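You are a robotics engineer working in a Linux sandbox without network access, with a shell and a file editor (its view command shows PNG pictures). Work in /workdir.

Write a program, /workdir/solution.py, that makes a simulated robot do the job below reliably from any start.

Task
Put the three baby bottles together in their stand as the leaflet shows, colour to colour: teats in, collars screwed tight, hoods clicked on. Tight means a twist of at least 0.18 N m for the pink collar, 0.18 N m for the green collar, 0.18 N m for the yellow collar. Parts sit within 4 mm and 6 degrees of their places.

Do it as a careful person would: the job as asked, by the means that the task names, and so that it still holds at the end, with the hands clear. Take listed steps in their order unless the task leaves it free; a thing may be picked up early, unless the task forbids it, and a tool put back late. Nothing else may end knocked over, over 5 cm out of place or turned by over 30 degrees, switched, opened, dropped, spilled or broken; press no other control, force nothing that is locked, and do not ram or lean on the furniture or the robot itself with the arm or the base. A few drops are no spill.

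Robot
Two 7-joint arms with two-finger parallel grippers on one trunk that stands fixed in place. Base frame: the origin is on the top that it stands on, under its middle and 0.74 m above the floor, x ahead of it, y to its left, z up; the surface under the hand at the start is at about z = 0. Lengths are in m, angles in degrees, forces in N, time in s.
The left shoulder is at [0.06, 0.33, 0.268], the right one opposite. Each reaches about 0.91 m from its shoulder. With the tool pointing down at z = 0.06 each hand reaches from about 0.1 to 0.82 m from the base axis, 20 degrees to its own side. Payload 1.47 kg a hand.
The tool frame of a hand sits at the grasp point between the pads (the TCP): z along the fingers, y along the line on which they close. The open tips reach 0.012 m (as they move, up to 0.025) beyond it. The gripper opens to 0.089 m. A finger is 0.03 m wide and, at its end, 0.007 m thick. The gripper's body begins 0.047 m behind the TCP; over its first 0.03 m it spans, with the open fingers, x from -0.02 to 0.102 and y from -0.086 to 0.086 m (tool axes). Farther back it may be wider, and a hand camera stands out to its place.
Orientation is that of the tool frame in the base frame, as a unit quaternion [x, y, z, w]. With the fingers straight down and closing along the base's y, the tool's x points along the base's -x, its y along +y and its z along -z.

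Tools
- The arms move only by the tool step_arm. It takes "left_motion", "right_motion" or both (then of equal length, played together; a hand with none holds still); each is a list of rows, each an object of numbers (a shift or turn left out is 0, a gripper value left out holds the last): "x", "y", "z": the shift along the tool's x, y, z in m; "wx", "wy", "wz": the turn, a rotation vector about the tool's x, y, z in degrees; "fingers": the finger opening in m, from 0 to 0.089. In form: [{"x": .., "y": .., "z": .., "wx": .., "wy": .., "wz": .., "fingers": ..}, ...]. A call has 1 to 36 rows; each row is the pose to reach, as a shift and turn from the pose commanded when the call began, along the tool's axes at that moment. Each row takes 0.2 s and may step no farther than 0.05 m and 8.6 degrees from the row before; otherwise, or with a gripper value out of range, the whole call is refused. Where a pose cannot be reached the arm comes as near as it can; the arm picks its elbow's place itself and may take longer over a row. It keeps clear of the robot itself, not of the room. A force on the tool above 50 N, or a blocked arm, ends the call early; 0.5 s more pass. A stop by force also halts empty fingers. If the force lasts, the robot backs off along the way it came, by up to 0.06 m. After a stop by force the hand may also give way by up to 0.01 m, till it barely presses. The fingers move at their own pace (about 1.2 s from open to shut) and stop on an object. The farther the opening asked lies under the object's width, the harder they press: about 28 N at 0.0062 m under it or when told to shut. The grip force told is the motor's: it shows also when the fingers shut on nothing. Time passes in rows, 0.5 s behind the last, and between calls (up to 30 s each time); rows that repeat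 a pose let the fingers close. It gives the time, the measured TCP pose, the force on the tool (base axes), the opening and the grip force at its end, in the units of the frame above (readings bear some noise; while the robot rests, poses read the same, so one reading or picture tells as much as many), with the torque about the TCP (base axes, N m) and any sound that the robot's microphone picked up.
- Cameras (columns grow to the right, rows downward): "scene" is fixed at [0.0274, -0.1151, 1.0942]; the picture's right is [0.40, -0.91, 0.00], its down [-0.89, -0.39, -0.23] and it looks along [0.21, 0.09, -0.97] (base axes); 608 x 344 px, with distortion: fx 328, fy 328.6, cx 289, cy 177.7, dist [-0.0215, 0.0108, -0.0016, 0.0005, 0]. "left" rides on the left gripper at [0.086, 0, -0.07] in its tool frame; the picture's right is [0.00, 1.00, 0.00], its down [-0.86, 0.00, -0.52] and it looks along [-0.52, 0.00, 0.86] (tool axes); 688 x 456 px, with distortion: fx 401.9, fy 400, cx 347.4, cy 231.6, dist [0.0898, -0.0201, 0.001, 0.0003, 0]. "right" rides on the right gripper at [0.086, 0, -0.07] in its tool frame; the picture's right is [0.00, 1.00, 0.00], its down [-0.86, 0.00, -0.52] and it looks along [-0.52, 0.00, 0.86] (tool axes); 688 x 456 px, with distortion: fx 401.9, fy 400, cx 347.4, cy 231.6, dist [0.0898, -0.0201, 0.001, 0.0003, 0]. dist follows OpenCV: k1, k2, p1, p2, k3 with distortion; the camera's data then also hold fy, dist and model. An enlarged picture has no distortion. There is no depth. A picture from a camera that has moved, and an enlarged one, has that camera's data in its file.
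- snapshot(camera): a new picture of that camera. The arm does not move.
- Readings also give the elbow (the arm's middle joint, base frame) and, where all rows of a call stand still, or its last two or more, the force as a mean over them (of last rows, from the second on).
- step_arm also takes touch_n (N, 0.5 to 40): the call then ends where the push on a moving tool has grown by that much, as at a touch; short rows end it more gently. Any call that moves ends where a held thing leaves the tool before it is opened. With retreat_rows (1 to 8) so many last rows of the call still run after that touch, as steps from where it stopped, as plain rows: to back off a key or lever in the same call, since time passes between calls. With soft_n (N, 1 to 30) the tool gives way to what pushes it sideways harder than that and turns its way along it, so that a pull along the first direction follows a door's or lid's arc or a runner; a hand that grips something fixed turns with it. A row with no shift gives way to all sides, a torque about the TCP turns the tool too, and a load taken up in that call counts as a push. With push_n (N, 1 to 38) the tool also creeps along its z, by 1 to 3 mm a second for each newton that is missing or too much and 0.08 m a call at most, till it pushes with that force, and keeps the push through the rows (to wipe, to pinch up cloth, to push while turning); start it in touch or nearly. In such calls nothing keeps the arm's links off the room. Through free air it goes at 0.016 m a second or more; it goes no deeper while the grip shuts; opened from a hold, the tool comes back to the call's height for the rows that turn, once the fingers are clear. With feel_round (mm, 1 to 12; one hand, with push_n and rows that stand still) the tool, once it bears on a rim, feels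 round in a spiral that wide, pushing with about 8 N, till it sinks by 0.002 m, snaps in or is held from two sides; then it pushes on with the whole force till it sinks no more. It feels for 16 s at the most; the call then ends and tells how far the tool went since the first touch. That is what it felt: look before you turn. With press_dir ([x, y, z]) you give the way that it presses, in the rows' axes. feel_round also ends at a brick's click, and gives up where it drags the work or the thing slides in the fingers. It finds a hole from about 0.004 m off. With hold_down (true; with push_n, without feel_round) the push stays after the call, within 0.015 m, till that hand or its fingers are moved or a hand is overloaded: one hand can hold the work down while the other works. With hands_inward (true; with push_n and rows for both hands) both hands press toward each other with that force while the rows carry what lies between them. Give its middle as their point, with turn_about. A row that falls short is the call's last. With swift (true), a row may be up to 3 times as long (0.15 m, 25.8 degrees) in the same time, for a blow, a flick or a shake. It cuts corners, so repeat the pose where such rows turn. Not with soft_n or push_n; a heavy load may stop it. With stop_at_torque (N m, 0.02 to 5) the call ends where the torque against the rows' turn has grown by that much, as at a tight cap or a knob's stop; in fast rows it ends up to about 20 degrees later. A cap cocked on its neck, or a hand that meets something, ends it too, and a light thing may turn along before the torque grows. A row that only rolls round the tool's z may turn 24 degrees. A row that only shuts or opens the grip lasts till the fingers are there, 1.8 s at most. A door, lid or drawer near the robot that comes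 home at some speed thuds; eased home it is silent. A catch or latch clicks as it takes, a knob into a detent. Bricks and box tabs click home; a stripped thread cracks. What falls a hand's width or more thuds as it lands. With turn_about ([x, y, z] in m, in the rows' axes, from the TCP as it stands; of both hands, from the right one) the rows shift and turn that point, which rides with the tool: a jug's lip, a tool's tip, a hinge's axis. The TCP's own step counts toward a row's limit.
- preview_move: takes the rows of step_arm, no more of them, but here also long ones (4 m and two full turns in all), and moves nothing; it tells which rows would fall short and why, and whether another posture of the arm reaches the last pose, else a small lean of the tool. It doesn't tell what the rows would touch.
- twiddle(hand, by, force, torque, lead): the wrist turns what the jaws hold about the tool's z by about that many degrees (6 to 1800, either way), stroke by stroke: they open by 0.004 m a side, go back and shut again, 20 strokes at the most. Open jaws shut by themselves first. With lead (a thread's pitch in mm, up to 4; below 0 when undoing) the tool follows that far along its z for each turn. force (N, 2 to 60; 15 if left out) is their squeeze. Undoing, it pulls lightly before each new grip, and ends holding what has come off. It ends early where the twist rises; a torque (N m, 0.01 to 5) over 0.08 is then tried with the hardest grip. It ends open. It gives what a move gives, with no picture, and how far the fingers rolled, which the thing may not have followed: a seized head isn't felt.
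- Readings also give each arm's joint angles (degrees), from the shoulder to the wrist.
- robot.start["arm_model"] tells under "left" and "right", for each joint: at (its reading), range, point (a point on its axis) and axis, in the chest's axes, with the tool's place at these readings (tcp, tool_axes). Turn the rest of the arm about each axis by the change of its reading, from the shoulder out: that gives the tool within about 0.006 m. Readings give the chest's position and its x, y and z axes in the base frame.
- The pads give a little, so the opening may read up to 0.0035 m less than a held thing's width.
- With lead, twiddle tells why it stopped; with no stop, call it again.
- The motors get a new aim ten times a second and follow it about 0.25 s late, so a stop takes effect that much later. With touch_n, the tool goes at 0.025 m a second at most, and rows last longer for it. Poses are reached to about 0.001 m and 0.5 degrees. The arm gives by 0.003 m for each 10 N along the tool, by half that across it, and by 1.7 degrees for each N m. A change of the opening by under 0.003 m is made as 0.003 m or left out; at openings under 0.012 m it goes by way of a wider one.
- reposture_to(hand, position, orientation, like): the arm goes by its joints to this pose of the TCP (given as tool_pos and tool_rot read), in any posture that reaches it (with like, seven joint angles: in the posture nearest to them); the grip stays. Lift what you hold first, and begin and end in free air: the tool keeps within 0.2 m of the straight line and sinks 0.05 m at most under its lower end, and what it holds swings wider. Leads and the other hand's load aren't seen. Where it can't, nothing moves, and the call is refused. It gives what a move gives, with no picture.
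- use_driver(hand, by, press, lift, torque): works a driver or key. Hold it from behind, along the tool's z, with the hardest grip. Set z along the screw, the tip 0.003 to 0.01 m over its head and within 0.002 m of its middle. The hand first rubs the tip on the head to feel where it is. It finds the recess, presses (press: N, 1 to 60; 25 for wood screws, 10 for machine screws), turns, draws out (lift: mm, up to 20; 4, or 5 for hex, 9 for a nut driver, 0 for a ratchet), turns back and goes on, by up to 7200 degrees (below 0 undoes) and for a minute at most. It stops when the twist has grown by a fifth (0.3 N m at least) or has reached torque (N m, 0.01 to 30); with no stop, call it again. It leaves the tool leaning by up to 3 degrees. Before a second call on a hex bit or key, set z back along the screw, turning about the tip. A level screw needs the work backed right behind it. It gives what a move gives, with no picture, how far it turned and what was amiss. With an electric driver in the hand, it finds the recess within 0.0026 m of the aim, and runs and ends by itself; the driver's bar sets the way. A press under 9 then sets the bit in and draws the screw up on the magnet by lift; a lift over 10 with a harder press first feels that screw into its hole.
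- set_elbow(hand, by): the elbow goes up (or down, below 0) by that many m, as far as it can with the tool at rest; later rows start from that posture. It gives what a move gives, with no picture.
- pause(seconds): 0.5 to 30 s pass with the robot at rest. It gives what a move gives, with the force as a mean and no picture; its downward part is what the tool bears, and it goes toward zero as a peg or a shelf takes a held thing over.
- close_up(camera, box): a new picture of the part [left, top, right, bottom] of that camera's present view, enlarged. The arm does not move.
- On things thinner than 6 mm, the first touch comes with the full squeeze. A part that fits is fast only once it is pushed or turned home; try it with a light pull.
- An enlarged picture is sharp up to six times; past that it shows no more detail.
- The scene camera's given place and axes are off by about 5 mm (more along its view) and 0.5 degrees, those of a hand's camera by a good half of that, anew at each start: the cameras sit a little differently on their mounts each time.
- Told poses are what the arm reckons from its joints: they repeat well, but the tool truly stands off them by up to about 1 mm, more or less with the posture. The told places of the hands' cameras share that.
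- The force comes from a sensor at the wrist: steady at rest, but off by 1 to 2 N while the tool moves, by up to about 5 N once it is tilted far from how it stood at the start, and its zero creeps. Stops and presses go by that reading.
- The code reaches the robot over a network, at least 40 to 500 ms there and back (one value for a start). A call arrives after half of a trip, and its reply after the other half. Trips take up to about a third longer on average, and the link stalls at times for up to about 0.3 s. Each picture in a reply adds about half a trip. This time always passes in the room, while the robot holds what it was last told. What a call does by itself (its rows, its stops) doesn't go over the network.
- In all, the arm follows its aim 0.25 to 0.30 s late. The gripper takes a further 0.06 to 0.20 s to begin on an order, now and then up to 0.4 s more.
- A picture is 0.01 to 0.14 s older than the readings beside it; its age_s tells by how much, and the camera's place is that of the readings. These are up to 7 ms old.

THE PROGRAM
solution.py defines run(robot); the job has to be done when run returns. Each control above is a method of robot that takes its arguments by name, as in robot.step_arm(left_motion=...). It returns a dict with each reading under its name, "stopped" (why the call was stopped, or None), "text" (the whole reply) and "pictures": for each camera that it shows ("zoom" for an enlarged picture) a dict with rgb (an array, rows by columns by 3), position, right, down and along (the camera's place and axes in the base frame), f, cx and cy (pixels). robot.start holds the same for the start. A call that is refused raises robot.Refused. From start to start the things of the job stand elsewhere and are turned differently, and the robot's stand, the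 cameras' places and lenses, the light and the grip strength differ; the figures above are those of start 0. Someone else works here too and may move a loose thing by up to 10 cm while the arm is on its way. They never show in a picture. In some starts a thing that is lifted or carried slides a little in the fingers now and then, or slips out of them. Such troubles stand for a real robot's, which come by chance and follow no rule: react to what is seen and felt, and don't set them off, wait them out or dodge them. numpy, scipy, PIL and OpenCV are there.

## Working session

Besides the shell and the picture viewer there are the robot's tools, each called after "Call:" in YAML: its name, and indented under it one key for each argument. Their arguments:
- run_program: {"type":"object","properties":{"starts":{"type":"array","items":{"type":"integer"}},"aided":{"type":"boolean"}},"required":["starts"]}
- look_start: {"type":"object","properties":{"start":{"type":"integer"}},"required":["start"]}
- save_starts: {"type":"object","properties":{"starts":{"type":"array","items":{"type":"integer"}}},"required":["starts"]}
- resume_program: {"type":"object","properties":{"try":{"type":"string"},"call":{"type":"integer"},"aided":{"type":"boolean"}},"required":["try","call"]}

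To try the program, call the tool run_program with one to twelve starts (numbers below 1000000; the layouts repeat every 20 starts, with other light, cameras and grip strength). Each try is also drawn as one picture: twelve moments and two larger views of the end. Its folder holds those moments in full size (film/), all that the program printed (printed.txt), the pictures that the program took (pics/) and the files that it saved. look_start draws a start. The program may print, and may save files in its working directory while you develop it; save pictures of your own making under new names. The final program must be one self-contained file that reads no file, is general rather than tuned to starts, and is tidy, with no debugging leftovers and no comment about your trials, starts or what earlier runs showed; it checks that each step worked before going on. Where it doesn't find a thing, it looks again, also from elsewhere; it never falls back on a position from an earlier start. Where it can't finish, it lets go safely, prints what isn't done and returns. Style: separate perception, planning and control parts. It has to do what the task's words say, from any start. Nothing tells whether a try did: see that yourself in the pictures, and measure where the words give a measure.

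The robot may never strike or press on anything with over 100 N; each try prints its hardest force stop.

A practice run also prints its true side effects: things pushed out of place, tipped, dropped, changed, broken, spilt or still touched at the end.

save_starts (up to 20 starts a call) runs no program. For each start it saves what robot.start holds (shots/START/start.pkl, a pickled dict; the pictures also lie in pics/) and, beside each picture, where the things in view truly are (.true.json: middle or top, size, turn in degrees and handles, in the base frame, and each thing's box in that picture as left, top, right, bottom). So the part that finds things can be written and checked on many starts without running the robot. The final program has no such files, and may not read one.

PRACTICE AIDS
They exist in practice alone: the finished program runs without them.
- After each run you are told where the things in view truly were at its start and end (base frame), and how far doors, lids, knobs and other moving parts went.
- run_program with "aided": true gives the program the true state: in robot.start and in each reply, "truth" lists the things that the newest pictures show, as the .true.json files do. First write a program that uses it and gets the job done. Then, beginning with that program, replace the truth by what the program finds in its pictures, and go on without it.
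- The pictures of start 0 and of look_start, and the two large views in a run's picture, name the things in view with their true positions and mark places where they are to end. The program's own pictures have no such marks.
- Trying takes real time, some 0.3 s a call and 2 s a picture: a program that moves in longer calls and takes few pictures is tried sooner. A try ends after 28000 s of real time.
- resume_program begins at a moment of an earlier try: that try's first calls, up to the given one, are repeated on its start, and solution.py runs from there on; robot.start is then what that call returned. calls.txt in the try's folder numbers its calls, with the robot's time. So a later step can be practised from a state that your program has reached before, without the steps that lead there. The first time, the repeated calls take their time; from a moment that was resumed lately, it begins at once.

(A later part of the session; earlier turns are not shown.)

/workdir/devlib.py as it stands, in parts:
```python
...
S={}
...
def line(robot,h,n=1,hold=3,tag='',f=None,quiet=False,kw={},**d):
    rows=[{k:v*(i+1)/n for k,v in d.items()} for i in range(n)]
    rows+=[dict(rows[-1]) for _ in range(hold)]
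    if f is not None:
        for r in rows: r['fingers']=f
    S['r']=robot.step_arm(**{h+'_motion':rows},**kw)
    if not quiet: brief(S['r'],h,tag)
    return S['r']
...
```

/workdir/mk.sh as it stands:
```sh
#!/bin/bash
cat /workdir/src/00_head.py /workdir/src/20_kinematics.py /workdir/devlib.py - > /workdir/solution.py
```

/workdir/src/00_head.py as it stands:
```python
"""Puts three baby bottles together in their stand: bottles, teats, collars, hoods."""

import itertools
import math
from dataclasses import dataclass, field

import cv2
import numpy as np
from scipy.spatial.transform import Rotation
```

View /workdir/tmp/a.png

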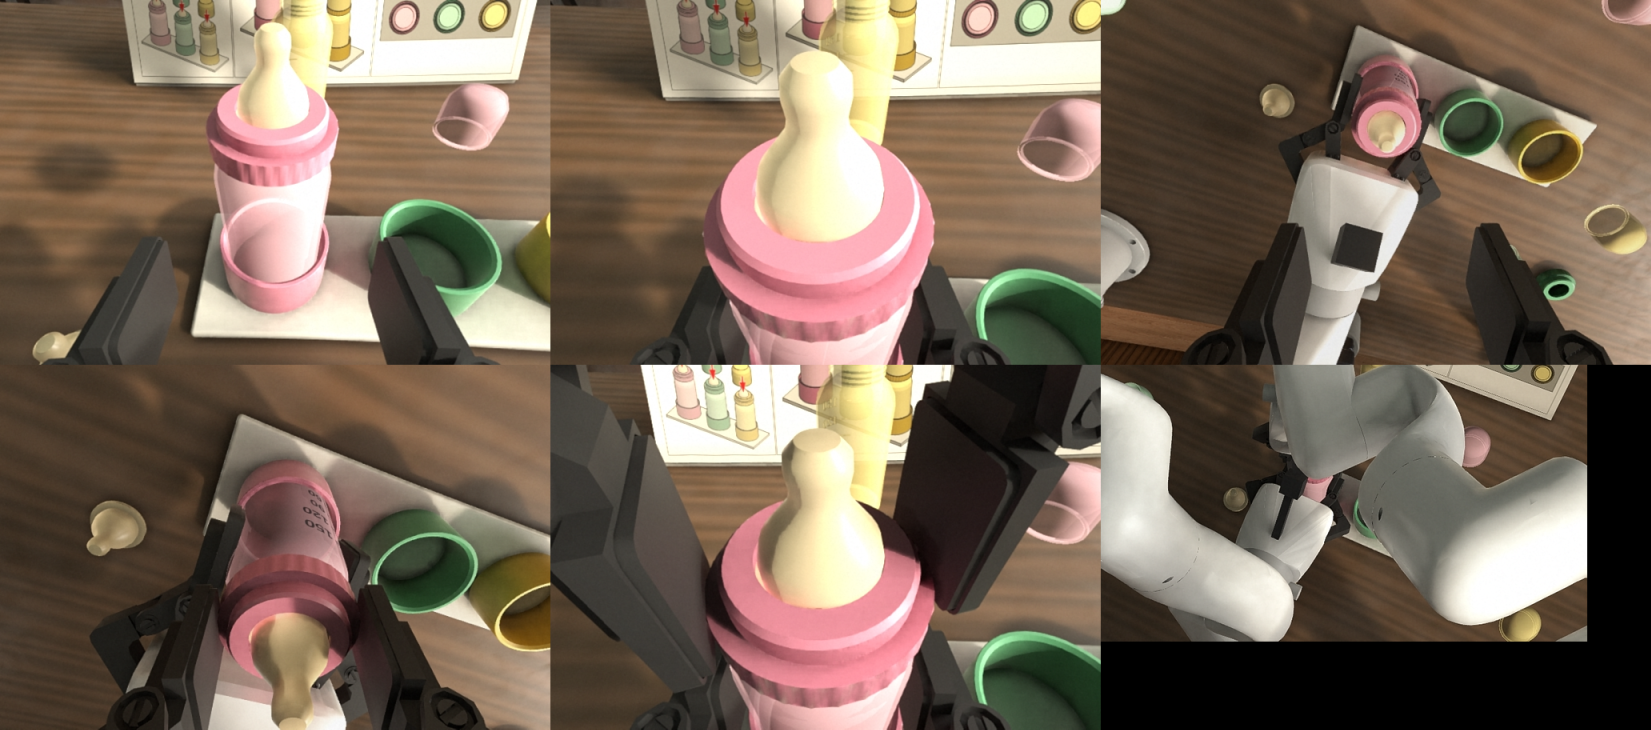

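```bash
cd /workdir; ./mk.sh <<'E'
def run(robot):
    h='right'
    S['r']=robot.pause(seconds=.5)
    def L(tag,h='right',**k):
        r=line(robot,h,quiet=True,**k)
        R=Rot.from_quat(r[h+'_tool_rot']).as_matrix()
        T={t['name']:t for t in r['truth']}
        print(tag,'yaw %.1f'%np.degrees(np.arctan2(-R[1,0],-R[0,0])),'Fz',r['right_contact_force'][2],'T',r['right_ft_torque'][2],r['left_ft_torque'][2],r['right_opening'],T['pink baby bottle']['yaw'],T['pink collar']['yaw'],r['stopped'] or '',r['text'].split('1.0]]')[-1].strip())
    robot.snapshot(camera='right')
    for k in range(10): L('un',wz=-1.5,hold=2)
    L('un',wz=-20,n=3)
    L('re',wz=20,n=3)
    for k in range(10): L('re',wz=1.5,hold=2)
    for k in range(6): L('re',wz=4,hold=2)
    for k in range(10): L('un',wz=-3,hold=2)
E
```

```text
(no output)
```

Call:
resume_program:
  try: "013_start0"
  call: 163
  aided: true

```text
start 0: the program ran to its end; ended at 334 s after 40 calls; force stops 0; side effects: feed bottle pink is still touched; feed collar pink is still touched; picture: runs/014_start0/film.png
truly, at the start (base frame, m): bottle stand middle [0.382, -0.042, 0.02], turned -91.0 degrees; pink baby bottle middle [0.235, 0.206, 0.056], turned -88.0 degrees; teat middle [0.531, 0.361, 0.019], turned 77.0 degrees; green baby bottle middle [0.379, 0.311, 0.056], turned -175.0 degrees; teat middle [0.442, 0.194, 0.019], turned -152.0 degrees; yellow baby bottle middle [0.556, 0.029, 0.056], turned 120.0 degrees; teat middle [0.332, 0.149, 0.019], turned 33.0 degrees; pink collar middle [0.285, -0.427, 0.009], turned -132.0 degrees; pink hood middle [0.53, -0.126, 0.023], turned 146.0 degrees; green collar middle [0.201, -0.281, 0.009], turned -172.0 degrees; green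 hood middle [0.216, -0.186, 0.023], turned -163.0 degrees; yellow collar middle [0.248, 0.047, 0.009], turned 124.0 degrees; yellow hood middle [0.318, -0.275, 0.023], turned 10.0 degrees; leaflet middle [0.711, -0.004, 0.133], turned -89.0 degrees
truly, at the end (base frame, m): bottle stand middle [0.383, -0.04, 0.02], turned -91.0 degrees; pink baby bottle middle [0.384, 0.05, 0.064], turned 69.0 degrees; teat middle [0.531, 0.361, 0.019], turned 77.0 degrees; green baby bottle middle [0.379, 0.311, 0.056], turned -175.0 degrees; teat middle [0.382, 0.05, 0.135], turned -17.0 degrees; yellow baby bottle middle [0.556, 0.029, 0.056], turned 120.0 degrees; teat middle [0.332, 0.149, 0.019], turned 33.0 degrees; pink collar middle [0.383, 0.05, 0.117], turned 154.0 degrees; pink hood middle [0.53, -0.126, 0.023], turned 146.0 degrees; green collar middle [0.201, -0.281, 0.009], turned -172.0 degrees; green hood middle [0.216, -0.186, 0.023], turned -163.0 degrees; yellow collar middle [0.248, 0.047, 0.009], turned 124.0 degrees; yellow hood middle [0.318, -0.275, 0.023], turned 10.0 degrees; leaflet middle [0.711, -0.004, 0.133], turned -89.0 degrees
un yaw -163.7 Fz 0.4 T -0.14 0.13 0.0508 69.0 153.0  
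un yaw -163.0 Fz 0.3 T -0.45 0.44 0.0508 69.0 154.0  
un yaw -161.4 Fz -0.1 T -0.45 0.47 0.0508 69.0 154.0  
un yaw -159.9 Fz -0.1 T -0.48 0.51 0.0508 69.0 154.0  
un yaw -158.2 Fz 0.2 T -0.38 0.39 0.0508 69.0 154.0  
un yaw -156.7 Fz 0.3 T -0.34 0.38 0.0508 69.0 154.0  
un yaw -155.0 Fz -0.1 T -0.33 0.35 0.0508 69.0 154.0  
un yaw -153.7 Fz 0.3 T -0.27 0.31 0.0504 69.0 154.0  
un yaw -152.0 Fz -0.1 T -0.16 0.16 0.0504 69.0 153.0  
un yaw -150.1 Fz 0.1 T -0.02 0.03 0.0499 69.0 153.0  
un yaw -130.8 Fz 0.2 T -0.5 0.52 0.0508 70.0 154.0  
re yaw -148.8 Fz 0.1 T 0.58 -0.52 0.0492 68.0 152.0  
re yaw -150.1 Fz 0.4 T 0.72 -0.7 0.0496 67.0 151.0  
re yaw -151.8 Fz 0.5 T 0.64 -0.65 0.0496 66.0 151.0  
re yaw -153.2 Fz 0.2 T 0.67 -0.65 0.0499 66.0 150.0  
re yaw -154.8 Fz 0.2 T 0.73 -0.67 0.0499 66.0 150.0  
re yaw -156.2 Fz 0.3 T 0.63 -0.59 0.0504 66.0 151.0  
re yaw -158.0 Fz 0.2 T 0.6 -0.56 0.0504 66.0 151.0  
re yaw -159.3 Fz -0.1 T 0.58 -0.57 0.0508 66.0 151.0  
re yaw -160.8 Fz 0.3 T 0.54 -0.51 0.0508 66.0 151.0  
re yaw -162.4 Fz -0.1 T 0.52 -0.51 0.0508 66.0 151.0  
re yaw -163.9 Fz 0.3 T 0.48 -0.46 0.0508 66.0 151.0  
re yaw -168.3 Fz 0.6 T 0.34 -0.32 0.0508 66.0 151.0  
re yaw -172.7 Fz 0.5 T 0.21 -0.2 0.0504 67.0 151.0  
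re yaw -176.6 Fz 0.6 T 0.06 -0.05 0.0496 67.0 151.0  
re yaw -179.9 Fz 0.4 T 0.6 -0.58 0.0492 66.0 150.0  
re yaw 176.3 Fz 0.2 T 0.65 -0.64 0.0499 66.0 150.0  
re yaw 171.7 Fz 0.0 T 0.56 -0.55 0.0504 66.0 150.0  
un yaw 173.5 Fz 0.4 T -0.32 0.36 0.0504 67.0 152.0  
un yaw 176.8 Fz -0.4 T -0.15 0.21 0.0499 67.0 151.0  
un yaw 179.7 Fz 0.3 T -0.2 0.24 0.0496 67.0 152.0  
un yaw -178.1 Fz 0.1 T -0.53 0.59 0.0492 68.0 152.0  
un yaw -175.4 Fz 0.0 T -0.73 0.77 0.0496 69.0 154.0  
un yaw -172.2 Fz -0.1 T -0.68 0.71 0.0499 69.0 154.0  
un yaw -169.3 Fz 0.0 T -0.66 0.71 0.0504 69.0 154.0  
un yaw -165.9 Fz 0.0 T -0.48 0.51 0.0508 69.0 154.0  
un yaw -163.1 Fz 0.4 T -0.47 0.53 0.0508 69.0 154.0  
un yaw -159.8 Fz 0.1 T -0.39 0.44 0.0508 69.0 154.0
```

```bash
cd /workdir; tail -8 runs/013*/calls.txt; ./mk.sh <<'E'
def run(robot):
    h='right'
    S['r']=robot.pause(seconds=.5)
    def L(tag,h='right',**k):
        r=line(robot,h,quiet=True,**k)
        R=Rot.from_quat(r[h+'_tool_rot']).as_matrix()
        T={t['name']:t for t in r['truth']}
        print(tag,'yaw %.1f'%np.degrees(np.arctan2(-R[1,0],-R[0,0])),'Fz',r['right_contact_force'][2],'T',r['right_ft_torque'][2],r['left_ft_torque'][2],r['right_opening'],T['pink baby bottle']['yaw'],T['pink collar']['yaw'],r['stopped'] or '',r['text'].split('1.0]]')[-1].strip())
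    robot.snapshot(camera='right')
    for k in range(10): L('un',wz=-.4,hold=2)
    L('un',wz=-20,n=3)
    L('re',wz=18,n=3)
    for k in range(16): L('re',wz=.5,hold=2)
    for k in range(8): L('un',wz=-.5,hold=2)
E
```

```text
158 267.3 s step_arm
159 267.6 s snapshot
160 274.0 s step_arm
161 276.1 s step_arm
162 276.4 s snapshot
163 278.1 s step_arm
164 278.4 s snapshot
165 278.8 s close_up
```

Call:
resume_program:
  try: "013_start0"
  call: 161
  aided: true

```text
start 0: the program ran to its end; ended at 329 s after 38 calls; force stops 0; side effects: feed bottle pink is still touched; feed collar pink is still touched; picture: runs/015_start0/film.png
truly, at the start (base frame, m): bottle stand middle [0.382, -0.042, 0.02], turned -91.0 degrees; pink baby bottle middle [0.235, 0.206, 0.056], turned -88.0 degrees; teat middle [0.531, 0.361, 0.019], turned 77.0 degrees; green baby bottle middle [0.379, 0.311, 0.056], turned -175.0 degrees; teat middle [0.442, 0.194, 0.019], turned -152.0 degrees; yellow baby bottle middle [0.556, 0.029, 0.056], turned 120.0 degrees; teat middle [0.332, 0.149, 0.019], turned 33.0 degrees; pink collar middle [0.285, -0.427, 0.009], turned -132.0 degrees; pink hood middle [0.53, -0.126, 0.023], turned 146.0 degrees; green collar middle [0.201, -0.281, 0.009], turned -172.0 degrees; green hood middle [0.216, -0.186, 0.023], turned -163.0 degrees; yellow collar middle [0.248, 0.047, 0.009], turned 124.0 degrees; yellow hood middle [0.318, -0.275, 0.023], turned 10.0 degrees; leaflet middle [0.711, -0.004, 0.133], turned -89.0 degrees
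truly, at the end (base frame, m): bottle stand middle [0.383, -0.04, 0.02], turned -91.0 degrees; pink baby bottle middle [0.385, 0.05, 0.064], turned 68.0 degrees; teat middle [0.531, 0.361, 0.019], turned 77.0 degrees; green baby bottle middle [0.379, 0.311, 0.056], turned -175.0 degrees; teat middle [0.383, 0.05, 0.135], turned -18.0 degrees; yellow baby bottle middle [0.556, 0.029, 0.056], turned 120.0 degrees; teat middle [0.332, 0.149, 0.019], turned 33.0 degrees; pink collar middle [0.384, 0.05, 0.117], turned 152.0 degrees; pink hood middle [0.53, -0.126, 0.023], turned 146.0 degrees; green collar middle [0.201, -0.281, 0.009], turned -172.0 degrees; green hood middle [0.216, -0.186, 0.023], turned -163.0 degrees; yellow collar middle [0.248, 0.047, 0.009], turned 124.0 degrees; yellow hood middle [0.318, -0.275, 0.023], turned 10.0 degrees; leaflet middle [0.711, -0.004, 0.133], turned -89.0 degrees
un yaw -159.7 Fz -0.3 T -0.11 0.14 0.0508 69.0 153.0  
un yaw -159.5 Fz 0.0 T -0.06 0.08 0.0508 69.0 153.0  
un yaw -159.4 Fz 0.1 T -0.12 0.13 0.0508 69.0 153.0  
un yaw -158.9 Fz 0.4 T -0.36 0.37 0.0508 69.0 154.0  
un yaw -158.9 Fz 0.0 T -0.42 0.46 0.0508 69.0 154.0  
un yaw -158.4 Fz 0.0 T -0.4 0.4 0.0508 69.0 154.0  
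un yaw -157.9 Fz 0.0 T -0.4 0.42 0.0508 69.0 154.0  
un yaw -157.5 Fz 0.1 T -0.41 0.43 0.0508 69.0 154.0  
un yaw -157.2 Fz 0.3 T -0.4 0.45 0.0508 69.0 154.0  
un yaw -156.7 Fz 0.1 T -0.36 0.39 0.0508 69.0 154.0  
un yaw -137.1 Fz 1.2 T -0.55 0.59 0.0508 70.0 154.0  
re yaw -152.9 Fz 0.0 T 0.7 -0.69 0.0499 66.0 151.0  
re yaw -153.2 Fz 0.0 T 0.71 -0.65 0.0499 66.0 151.0  
re yaw -153.6 Fz 0.0 T 0.71 -0.69 0.0499 66.0 151.0  
re yaw -154.2 Fz 0.0 T 0.69 -0.66 0.0499 66.0 151.0  
re yaw -154.8 Fz 0.1 T 0.65 -0.6 0.0504 66.0 151.0  
re yaw -155.3 Fz 0.1 T 0.64 -0.6 0.0504 66.0 151.0  
re yaw -155.6 Fz -0.2 T 0.6 -0.58 0.0504 66.0 151.0  
re yaw -156.2 Fz -0.2 T 0.62 -0.56 0.0504 66.0 151.0  
re yaw -156.9 Fz 0.1 T 0.57 -0.57 0.0504 66.0 151.0  
re yaw -157.3 Fz 0.2 T 0.56 -0.55 0.0504 66.0 151.0  
re yaw -157.9 Fz 0.2 T 0.6 -0.57 0.0504 66.0 151.0  
re yaw -158.4 Fz 0.2 T 0.57 -0.57 0.0508 66.0 151.0  
re yaw -158.9 Fz 0.3 T 0.49 -0.47 0.0508 66.0 151.0  
re yaw -159.5 Fz 0.4 T 0.55 -0.51 0.0508 66.0 151.0  
re yaw -160.1 Fz 0.7 T 0.53 -0.52 0.0508 66.0 151.0  
re yaw -160.5 Fz 0.2 T 0.51 -0.46 0.0508 66.0 151.0  
re yaw -161.2 Fz 0.2 T 0.55 -0.51 0.0508 66.0 151.0  
un yaw -161.1 Fz 0.2 T 0.27 -0.25 0.0508 67.0 151.0  
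un yaw -160.8 Fz 0.5 T 0.3 -0.27 0.0508 67.0 151.0  
un yaw -160.7 Fz 0.4 T 0.15 -0.09 0.0508 67.0 152.0  
un yaw -160.2 Fz 0.1 T -0.1 0.16 0.0508 67.0 152.0  
un yaw -160.0 Fz 0.4 T -0.15 0.19 0.0508 68.0 152.0  
un yaw -159.5 Fz 0.2 T -0.3 0.37 0.0508 68.0 152.0  
un yaw -159.0 Fz 0.3 T -0.36 0.41 0.0508 68.0 152.0  
un yaw -158.6 Fz 0.7 T -0.25 0.29 0.0508 68.0 152.0
```

```bash
cd /workdir; ls; ls src runs; cat mk.sh; cat src/00_head.py; cat src/20_kinematics.py
```

```text
devlib.py
mk.sh
pics
runs
shots
solution.py
src
start0
tmp
tools_view.py
runs:
002_start0
003_start0
004_start0
005_start0
006_start0
007_start0
008_start0
009_start0
010_start0
011_start0
012_start0
013_start0
014_start0
015_start0

src:
00_head.py
20_kinematics.py
#!/bin/bash
cat /workdir/src/00_head.py /workdir/src/20_kinematics.py /workdir/devlib.py - > /workdir/solution.py
"""Puts three baby bottles together in their stand: bottles, teats, collars, hoods."""

import itertools
import math
from dataclasses import dataclass, field

import cv2
import numpy as np
from scipy.spatial.transform import Rotation

# ----------------------------------------------------------------------------
# Geometry and kinematics
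# ----------------------------------------------------------------------------

UP = np.array([0.0, 0.0, 1.0])


def unit(v):
    return v / np.maximum(np.linalg.norm(v, axis=-1, keepdims=True), 1e-12)


def wrap(degrees):
    return (degrees + 180.0) % 360.0 - 180.0


def heading(degrees):
    return np.array([math.cos(math.radians(degrees)), math.sin(math.radians(degrees)), 0.0])


def bearing(v):
    return math.degrees(math.atan2(v[1], v[0]))


def at_height(p, z):
    return np.array([p[0], p[1], z])


def flat_distance(a, b):
    return math.hypot(a[0] - b[0], a[1] - b[1])


def turns(axis, radians):
    """Rotation matrices about one axis, one for each angle."""
    k = np.array([[0, -axis[2], axis[1]], [axis[2], 0, -axis[0]], [-axis[1], axis[0], 0]])
    a = np.asarray(radians, float)[..., None, None]
    return np.eye(3) + np.sin(a) * k + (1 - np.cos(a)) * (k @ k)


def rotation(vector):
    return Rotation.from_rotvec(vector).as_matrix()


def rotation_vector(matrix):
    return Rotation.from_matrix(matrix).as_rotvec()


def tool_axes(yaw, tilt=0.0):
    """Fingers down, camera looking toward `yaw`; `tilt` swings the fingers that way too."""
    return turns(UP, math.radians(yaw)) @ turns((0, 1, 0), math.radians(180.0 - tilt))


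def yaw_of(axes):
    return bearing(axes[:, 1]) - 90.0


def tip_reach(opening):
    """How far the finger tips reach beyond the TCP; they move on an arc."""
    return math.sqrt(0.055 ** 2 - (opening / 2 - 0.009) ** 2) - 0.030


class Kinematics:
    """One arm: ball shoulder, elbow, and a wrist whose last axis is set off to one side."""

    def __init__(self, model, chest):
        self.low, self.high = np.array(model["range"], float).T
        self.points = np.array(model["point"], float) + chest
        self.axes = unit(np.array(model["axis"], float))
        self.tool = np.eye(4)
        self.tool[:3, :3] = Rotation.from_matrix(np.array(model["tool_axes"]).T).as_matrix()
        self.tool[:3, 3] = np.array(model["tcp"]) + chest
        straight = self.links(-np.array(model["at"]))[0]
        self.points = np.einsum("jab,jb->ja", straight[:7, :3, :3], self.points) + straight[:7, :3, 3]
        self.axes = np.einsum("jab,jb->ja", straight[:7, :3, :3], self.axes)
        self.tool = straight[7]
        self.shoulder, self.elbow, self.wrist = self.points[1], self.points[3], self.points[5]

    def links(self, joints):
        """For each posture, the motions of the seven links from the straight arm, then the tool's frame."""
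        angles = np.radians(np.atleast_2d(joints))
        frames = np.empty((len(angles), 8, 4, 4))
        frame, step = np.eye(4), np.tile(np.eye(4), (len(angles), 1, 1))
        for j in range(7):
            step[:, :3, :3] = turns(self.axes[j], angles[:, j])
            step[:, :3, 3] = self.points[j] - step[:, :3, :3] @ self.points[j]
            frame = frames[:, j] = frame @ step
        frames[:, 7] = frame @ self.tool
        return frames

    def pose(self, joints):
        frame = self.links(joints)[0, 7]
        return frame[:3, 3], frame[:3, :3]

    def solve(self, position, axes, step=3.0):
        """All postures for a tool pose, with the last joint sampled over its range."""
        q7 = np.radians(np.arange(self.low[6] + 6, self.high[6] - 5, step))
        last = axes @ self.tool[:3, :3].T
        link6 = last @ turns(self.axes[6], -q7)
        wrist = position + last @ (self.points[6] - self.tool[:3, 3]) + link6 @ (self.wrist - self.points[6])
        span = wrist - self.shoulder
        upper, fore = self.elbow - self.shoulder, self.wrist - self.elbow
        a, b = upper @ fore, upper @ np.cross(self.axes[3], fore)
        cosine = ((span ** 2).sum(1) - upper @ upper - fore @ fore) / 2 / math.hypot(a, b)
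        q4 = math.atan2(b, a) + np.arccos(np.clip(cosine, -1, 1))
        bend = turns(self.axes[3], q4)
        line0, line = unit(upper + bend @ fore), unit(span)
        forearm0 = bend @ self.axes[4]
        along = (forearm0 * line0).sum(1, keepdims=True)
        across0 = forearm0 - along * line0
        axis6 = link6 @ self.axes[5]
        lean = (axis6 * line).sum(1, keepdims=True)
        e1 = unit(axis6 - lean * line)
        swivel = -along * lean / np.maximum(np.linalg.norm(across0, axis=1, keepdims=True)
                                            * np.sqrt(np.maximum(1 - lean ** 2, 0)), 1e-9)
        valid = (np.abs(cosine) < 1) & (np.abs(swivel[:, 0]) < 1)
        frame0 = np.stack([line0, unit(across0), np.cross(line0, unit(across0))], 2)
        signs = np.sign(self.axes[[0, 2, 4], 2])
        found = []
        for side in (1, -1):
            across = swivel * e1 + side * np.sqrt(np.maximum(1 - swivel ** 2, 0)) * np.cross(line, e1)
            link3 = np.stack([line, across, np.cross(line, across)], 2) @ frame0.transpose(0, 2, 1)
            rest = (link3 @ bend).transpose(0, 2, 1) @ link6
            q5 = np.arctan2(-rest[:, 0, 1], rest[:, 1, 1]) * signs[2]
            q6 = np.arctan2(-rest[:, 2, 0], rest[:, 2, 2])
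            for flip in (1, -1):
                q1 = np.arctan2(flip * link3[:, 1, 2], flip * link3[:, 0, 2]) * signs[0]
                q2 = flip * np.arccos(np.clip(link3[:, 2, 2], -1, 1))
                q3 = np.arctan2(flip * link3[:, 2, 1], -flip * link3[:, 2, 0]) * signs[1]
                found.append(np.degrees(np.stack([q1, q2, q3, q4, q5, q6, q7], 1))[valid])
        found = np.concatenate(found)
        return found[self.room(found) > 1.0]

    def room(self, joints):
        """Degrees left to the nearest joint limit."""
        return np.minimum(joints - self.low, self.high - joints).min(-1)

    def follow(self, joints, position, axes):
        """The posture for a nearby tool pose with the least joint motion, or None."""
        joints = np.array(joints, float)
        for _ in range(12):
            frames = self.links(joints)[0]
            tcp = frames[7, :3, 3]
            error = np.r_[position - tcp, 0.3 * rotation_vector(axes @ frames[7, :3, :3].T)]
            if np.linalg.norm(error) < 3e-4:
                return joints if self.room(joints) > 0.5 else None
            joint_axes = np.einsum("jab,jb->ja", frames[:7, :3, :3], self.axes)
            points = np.einsum("jab,jb->ja", frames[:7, :3, :3], self.points) + frames[:7, :3, 3]
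            jacobian = np.r_[np.cross(joint_axes, tcp - points).T, 0.3 * joint_axes.T]
            change = np.degrees(jacobian.T @ np.linalg.solve(jacobian @ jacobian.T + 1e-5 * np.eye(6), error))
            joints += change * min(1.0, 20.0 / np.abs(change).max())
        return None
```

```bash
cd /workdir; cat devlib.py; cat tools_view.py; for r in runs/*; do echo $r $(wc -l < $r/calls.txt); done
```

```text
import numpy as np, os, sys, pickle, json
from scipy.spatial.transform import Rotation as Rot
np.set_printoptions(precision=4,suppress=True,linewidth=200)
def pose(r,h): return np.array(r[h+'_tool_pos']), Rot.from_quat(r[h+'_tool_rot'])
def down(yaw, tilt=0): return Rot.from_euler('z',yaw,degrees=True)*Rot.from_euler('y',-tilt,degrees=True)*Rot.from_quat([0,1,0,0])
S={}
def brief(r,h,tag=''):
    extra={k:v for k,v in r.items() if not (k.startswith('left_') or k.startswith('right_') or k.startswith('chest') or k.startswith('stopped') or k in('text','truth','pictures','time') or 'joints allow' in k)}
    R=Rot.from_quat(r[h+'_tool_rot']).as_matrix()
    print(tag,'t',r.get('time'),h[0],r[h+'_tool_pos'],'yaw %.1f'%np.degrees(np.arctan2(-R[1,0],-R[0,0])),'F',r[h+'_contact_force'],'T',r[h+'_ft_torque'],'o',r[h+'_opening'],r[h+'_finger_force'],('STOP '+r['stopped'][:150]) if r['stopped'] else '',extra or '')
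def move(robot,h,p,R,f=None,step=.04,hold=0,tag='',**kw):
    p0,R0=pose(S['r'],h)
    d=R0.inv().apply(np.array(p)-p0); w=(R0.inv()*R).as_rotvec(degrees=True)
    n=int(max(1,np.ceil(np.linalg.norm(d)/step),np.ceil(np.linalg.norm(w)/8)))
    rows=[dict(zip(['x','y','z','wx','wy','wz'],map(float,np.r_[d,w]*k/n))) for k in range(1,n+1)]
    rows+=[dict(rows[-1]) for _ in range(hold)]
    if f is not None:
        for r in rows: r['fingers']=f
    S['r']=robot.step_arm(**{h+'_motion':rows},**kw)
    brief(S['r'],h,'MOVE %s %s'%(tag,np.round(p,4)))
    return S['r']
def rel(robot,h,rows,tag='',**kw):
    S['r']=robot.step_arm(**{h+'_motion':rows},**kw)
    brief(S['r'],h,'REL '+tag); return S['r']
def grip(robot,h,f): return rel(robot,h,[dict(fingers=f)],'grip %.4f'%f)
def camera(h):
    p,R=pose(S['r'],h); M=R.as_matrix()
    return dict(position=p+M@[.086,0,-.07],right=M@[0,1,0],down=M@[-.856,0,-.517],along=M@[-.517,0,.856],f=401.9,cx=347.4,cy=231.6)
def proj(c,P):
    d=np.array(P)-c['position']; z=d@c['along']
    return np.array([c['cx']+c['f']*(d@c['right'])/z,c['cy']+c['f']*(d@c['down'])/z]),z
def zoom(robot,h,P,size):
    (u,v),z=proj(camera(h),P); s=max(401.9*size/z/2,38)
    box=[u-1.5*s,v-s,u+1.5*s,v+s]
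    box=[int(max(0,box[0])),int(max(0,box[1])),int(min(688,box[2])),int(min(456,box[3]))]
    r=robot.close_up(camera=h,box=box); print('ZOOM',box,r['text']); return r
def truth(r,name): return [t for t in r['truth'] if t['name']==name]
def ptruth(r,*names):
    for t in r.get('truth',[]):
        if any(n in t['name'] for n in names) and (t['foot_top_z'][0]>.002 or 'stand' in t['name'] or t['tilt']>2): print('   TRUE',t['name'],t['centre'],t['yaw'],t['tilt'],t['foot_top_z'],{k:v for k,v in t.items() if k not in('box','name','centre','yaw','tilt','foot_top_z','size')} or '')
def fk(m,q):
    R=np.eye(3); t=np.zeros(3); pts=[]; axs=[]
    for p,a,d in zip(np.array(m['point']),np.array(m['axis']),np.radians(np.array(q)-m['at'])):
        pts.append(R@p+t); axs.append(R@a)
        Q=Rot.from_rotvec(a/np.linalg.norm(a)*d).as_matrix()
        t=t+R@(p-Q@p); R=R@Q
    return R@np.array(m['tcp'])+t+[0,0,.268], R@np.array(m['tool_axes']).T, np.array(pts)+[0,0,.268], np.array(axs)
def ik(m,h,p,R,q0=None):
    sg=1 if h=='right' else -1
    az=np.degrees(np.arctan2(p[1]+sg*.33,p[0]-.06))
    if q0 is None:
        x=R.as_matrix()[:,0]; 
        q0=np.array([sg*az,0,0,110,0,70,0.])
        yaw=np.degrees(np.arctan2(x[1],x[0]))
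        q0[6]=sg*((az-yaw+180)%360-180)
    q=np.array(q0,float); lo,hi=np.array(m['range']).T
    for it in range(200):
        P,M,pts,axs=fk(m,q)
        e=np.r_[np.array(p)-P,(R*Rot.from_matrix(M).inv()).as_rotvec()*.3]
        J=np.r_[np.cross(axs,P-pts).T,axs.T*.3]
        Ji=J.T@np.linalg.inv(J@J.T+1e-4*np.eye(6))
        z=np.zeros(7); z[2]=-np.radians(q[2])*.1*(it<150)
        dq=np.degrees(Ji@e+(np.eye(7)-Ji@J)@z); dq*=min(1,15/abs(dq).max())
        q=np.clip(q+dq,lo+2,hi-2)
    return q,np.linalg.norm(e)
def repo(robot,h,p,R,q0=None):
    q,e=ik(robot.start['arm_model'][h] if 'arm_model' in robot.start else MODEL[h],h,p,R,q0)
    try:
        S['r']=robot.reposture_to(hand=h,position=[float(a) for a in p],orientation=R.as_quat().tolist(),like=q.tolist())
    except robot.Refused as ex:
        print('REFUSED',h,p,q,ex); return None
    brief(S['r'],h,'REPO %s %s %.4f'%(np.round(p,4),q.round(0),e)); return S['r']
def tip(w): return .012+np.sqrt(.055**2-(.0355-(.089-w)/2)**2)-.042
def TR(robot,*names):
    r=robot.snapshot(camera='scene'); ptruth(r,*names); return r
MODEL={'left': {'at': [38.88, -16.06, -14.74, 125.28, -4.28, 70.31, -153.87], 'range': [[-175.0, 175.0], [-116.0, 118.0], [-175.0, 175.0], [-3.0, 181.0], [-175.0, 175.0], [-95.0, 178.0], [-175.0, 175.0]], 'point': [[0.06, 0.33, 0.0], [0.06, 0.33, 0.0], [-0.0031, 0.3809, 0.2816], [0.0433, 0.3606, 0.2956], [0.3587, 0.2123, 0.2531], [0.3587, 0.2123, 0.2531], [0.427, 0.1788, 0.1561]], 'axis': [[0.0, 0.0, -1.0], [0.6277, 0.7785, 0.0], [0.2153, -0.1736, -0.961], [0.4167, 0.9063, -0.0704], [-0.8453, 0.4148, 0.3367], [0.4405, 0.8978, -0.0001], [-0.0001, 0.0002, 1.0]], 'slides': [False, False, False, False, False, False, False], 'tcp': [0.427, 0.1788, 0.0063], 'tool_axes': [[-1.0, 0.0, -0.0001], [0.0, 1.0, -0.0002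], [0.0001, -0.0002, -1.0]]}, 'right': {'at': [82.57, -29.13, -49.03, 120.81, -22.01, 80.14, -138.5], 'range': [[-175.0, 175.0], [-116.0, 118.0], [-175.0, 175.0], [-3.0, 181.0], [-175.0, 175.0], [-95.0, 178.0], [-175.0, 175.0]], 'point': [[0.06, -0.33, 0.0], [0.06, -0.33, 0.0], [0.0416, -0.4714, 0.256], [0.0848, -0.4467, 0.2727], [0.3663, -0.2372, 0.2842], [0.3663, -0.2372, 0.2842], [0.4233, -0.1871, 0.187]], 'axis': [[0.0, 0.0, 1.0], [-0.9916, 0.1293, 0.0], [-0.0629, -0.4826, 0.8736], [-0.5649, 0.7388, 0.3675], [0.7389, 0.6512, -0.1733], [-0.6614, 0.75, -0.0017], [-0.0005, -0.0027, -1.0]], 'slides': [False, False, False, False, False, False, False], 'tcp': [0.4232, -0.1875, 0.0372], 'tool_axes': [[-1.0, 0.0016, 0.0005], [0.0016, 1.0, -0.0027], [-0.0005, -0.0027, -1.0]]}}
def line(robot,h,n=1,hold=3,tag='',f=None,quiet=False,kw={},**d):
    rows=[{k:v*(i+1)/n for k,v in d.items()} for i in range(n)]
    rows+=[dict(rows[-1]) for _ in range(hold)]
    if f is not None:
        for r in rows: r['fingers']=f
    S['r']=robot.step_arm(**{h+'_motion':rows},**kw)
    if not quiet: brief(S['r'],h,tag)
    return S['r']
def one(r,*names):
    out=[]
    for t in r['truth']:
        if t['name'] in names and t['foot_top_z'][0]>.002: out.append('%s %s y%d t%d z%s'%(t['name'][-6:],t['centre'][:2],t['yaw'],t['tilt'],t['foot_top_z'][0]))
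    return ' | '.join(out)
def short(r,h,tag=''):
    R=Rot.from_quat(r[h+'_tool_rot']).as_matrix()
    snd=[ (k,v) for k,v in r.items() if 'sound' in k or 'heard' in k or 'microphone' in k]
    print(tag,r[h+'_tool_pos'],'yaw %.1f'%np.degrees(np.arctan2(-R[1,0],-R[0,0])),'F',r[h+'_contact_force'],'T',r[h+'_ft_torque'],r[h+'_opening'],one(r,'pink baby bottle','pink collar','pink hood'),(r['stopped'] or '')[:90],snd or '')
KIN={h:Kinematics(MODEL[h],np.array([0,0,.268])) for h in MODEL}
def best(h,p,M):
    K=KIN[h]; Q=K.solve(np.array(p,float),M,1.); L=K.links(Q)
    e=(L[:,3]@np.r_[K.elbow,1])[:,2]
    return Q[np.argmax(e-.001*abs(Q[:,2])-.001*np.maximum(0,abs(Q[:,0])-90))]
def go(robot,h,p,yaw,tilt=0):
    M=tool_axes(yaw,tilt); q=best(h,p,M)
    S['r']=robot.reposture_to(hand=h,position=[float(a) for a in p],orientation=Rot.from_matrix(M).as_quat().tolist(),like=q.tolist())
    print('GO',h,np.round(p,3),q.round(0),S['r'][h+'_joint angles'],S['r']['time'],S['r']['stopped'] or '')
import cv2, numpy as np, sys
def montage(files, cols, out, scale=1.0):
    ims=[cv2.imread(f) if isinstance(f,str) else f for f in files]
    h=max(i.shape[0] for i in ims); w=max(i.shape[1] for i in ims)
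    rows=(len(ims)+cols-1)//cols
    M=np.zeros((rows*h,cols*w,3),np.uint8)
    for k,i in enumerate(ims):
        M[(k//cols)*h:(k//cols)*h+i.shape[0],(k%cols)*w:(k%cols)*w+i.shape[1]]=i
    if scale!=1: M=cv2.resize(M,None,fx=scale,fy=scale,interpolation=cv2.INTER_AREA if scale<1 else cv2.INTER_CUBIC)
    cv2.imwrite(out,M)
if __name__=='__main__':
    montage(sys.argv[4:],int(sys.argv[2]),sys.argv[1],float(sys.argv[3]))
runs/002_start0 9
runs/003_start0 19
runs/004_start0 24
runs/005_start0 55
runs/006_start0 59
runs/007_start0 95
runs/008_start0 97
runs/009_start0 136
runs/010_start0 160
runs/011_start0 145
runs/012_start0 15
runs/013_start0 165
runs/014_start0 203
runs/015_start0 199
```

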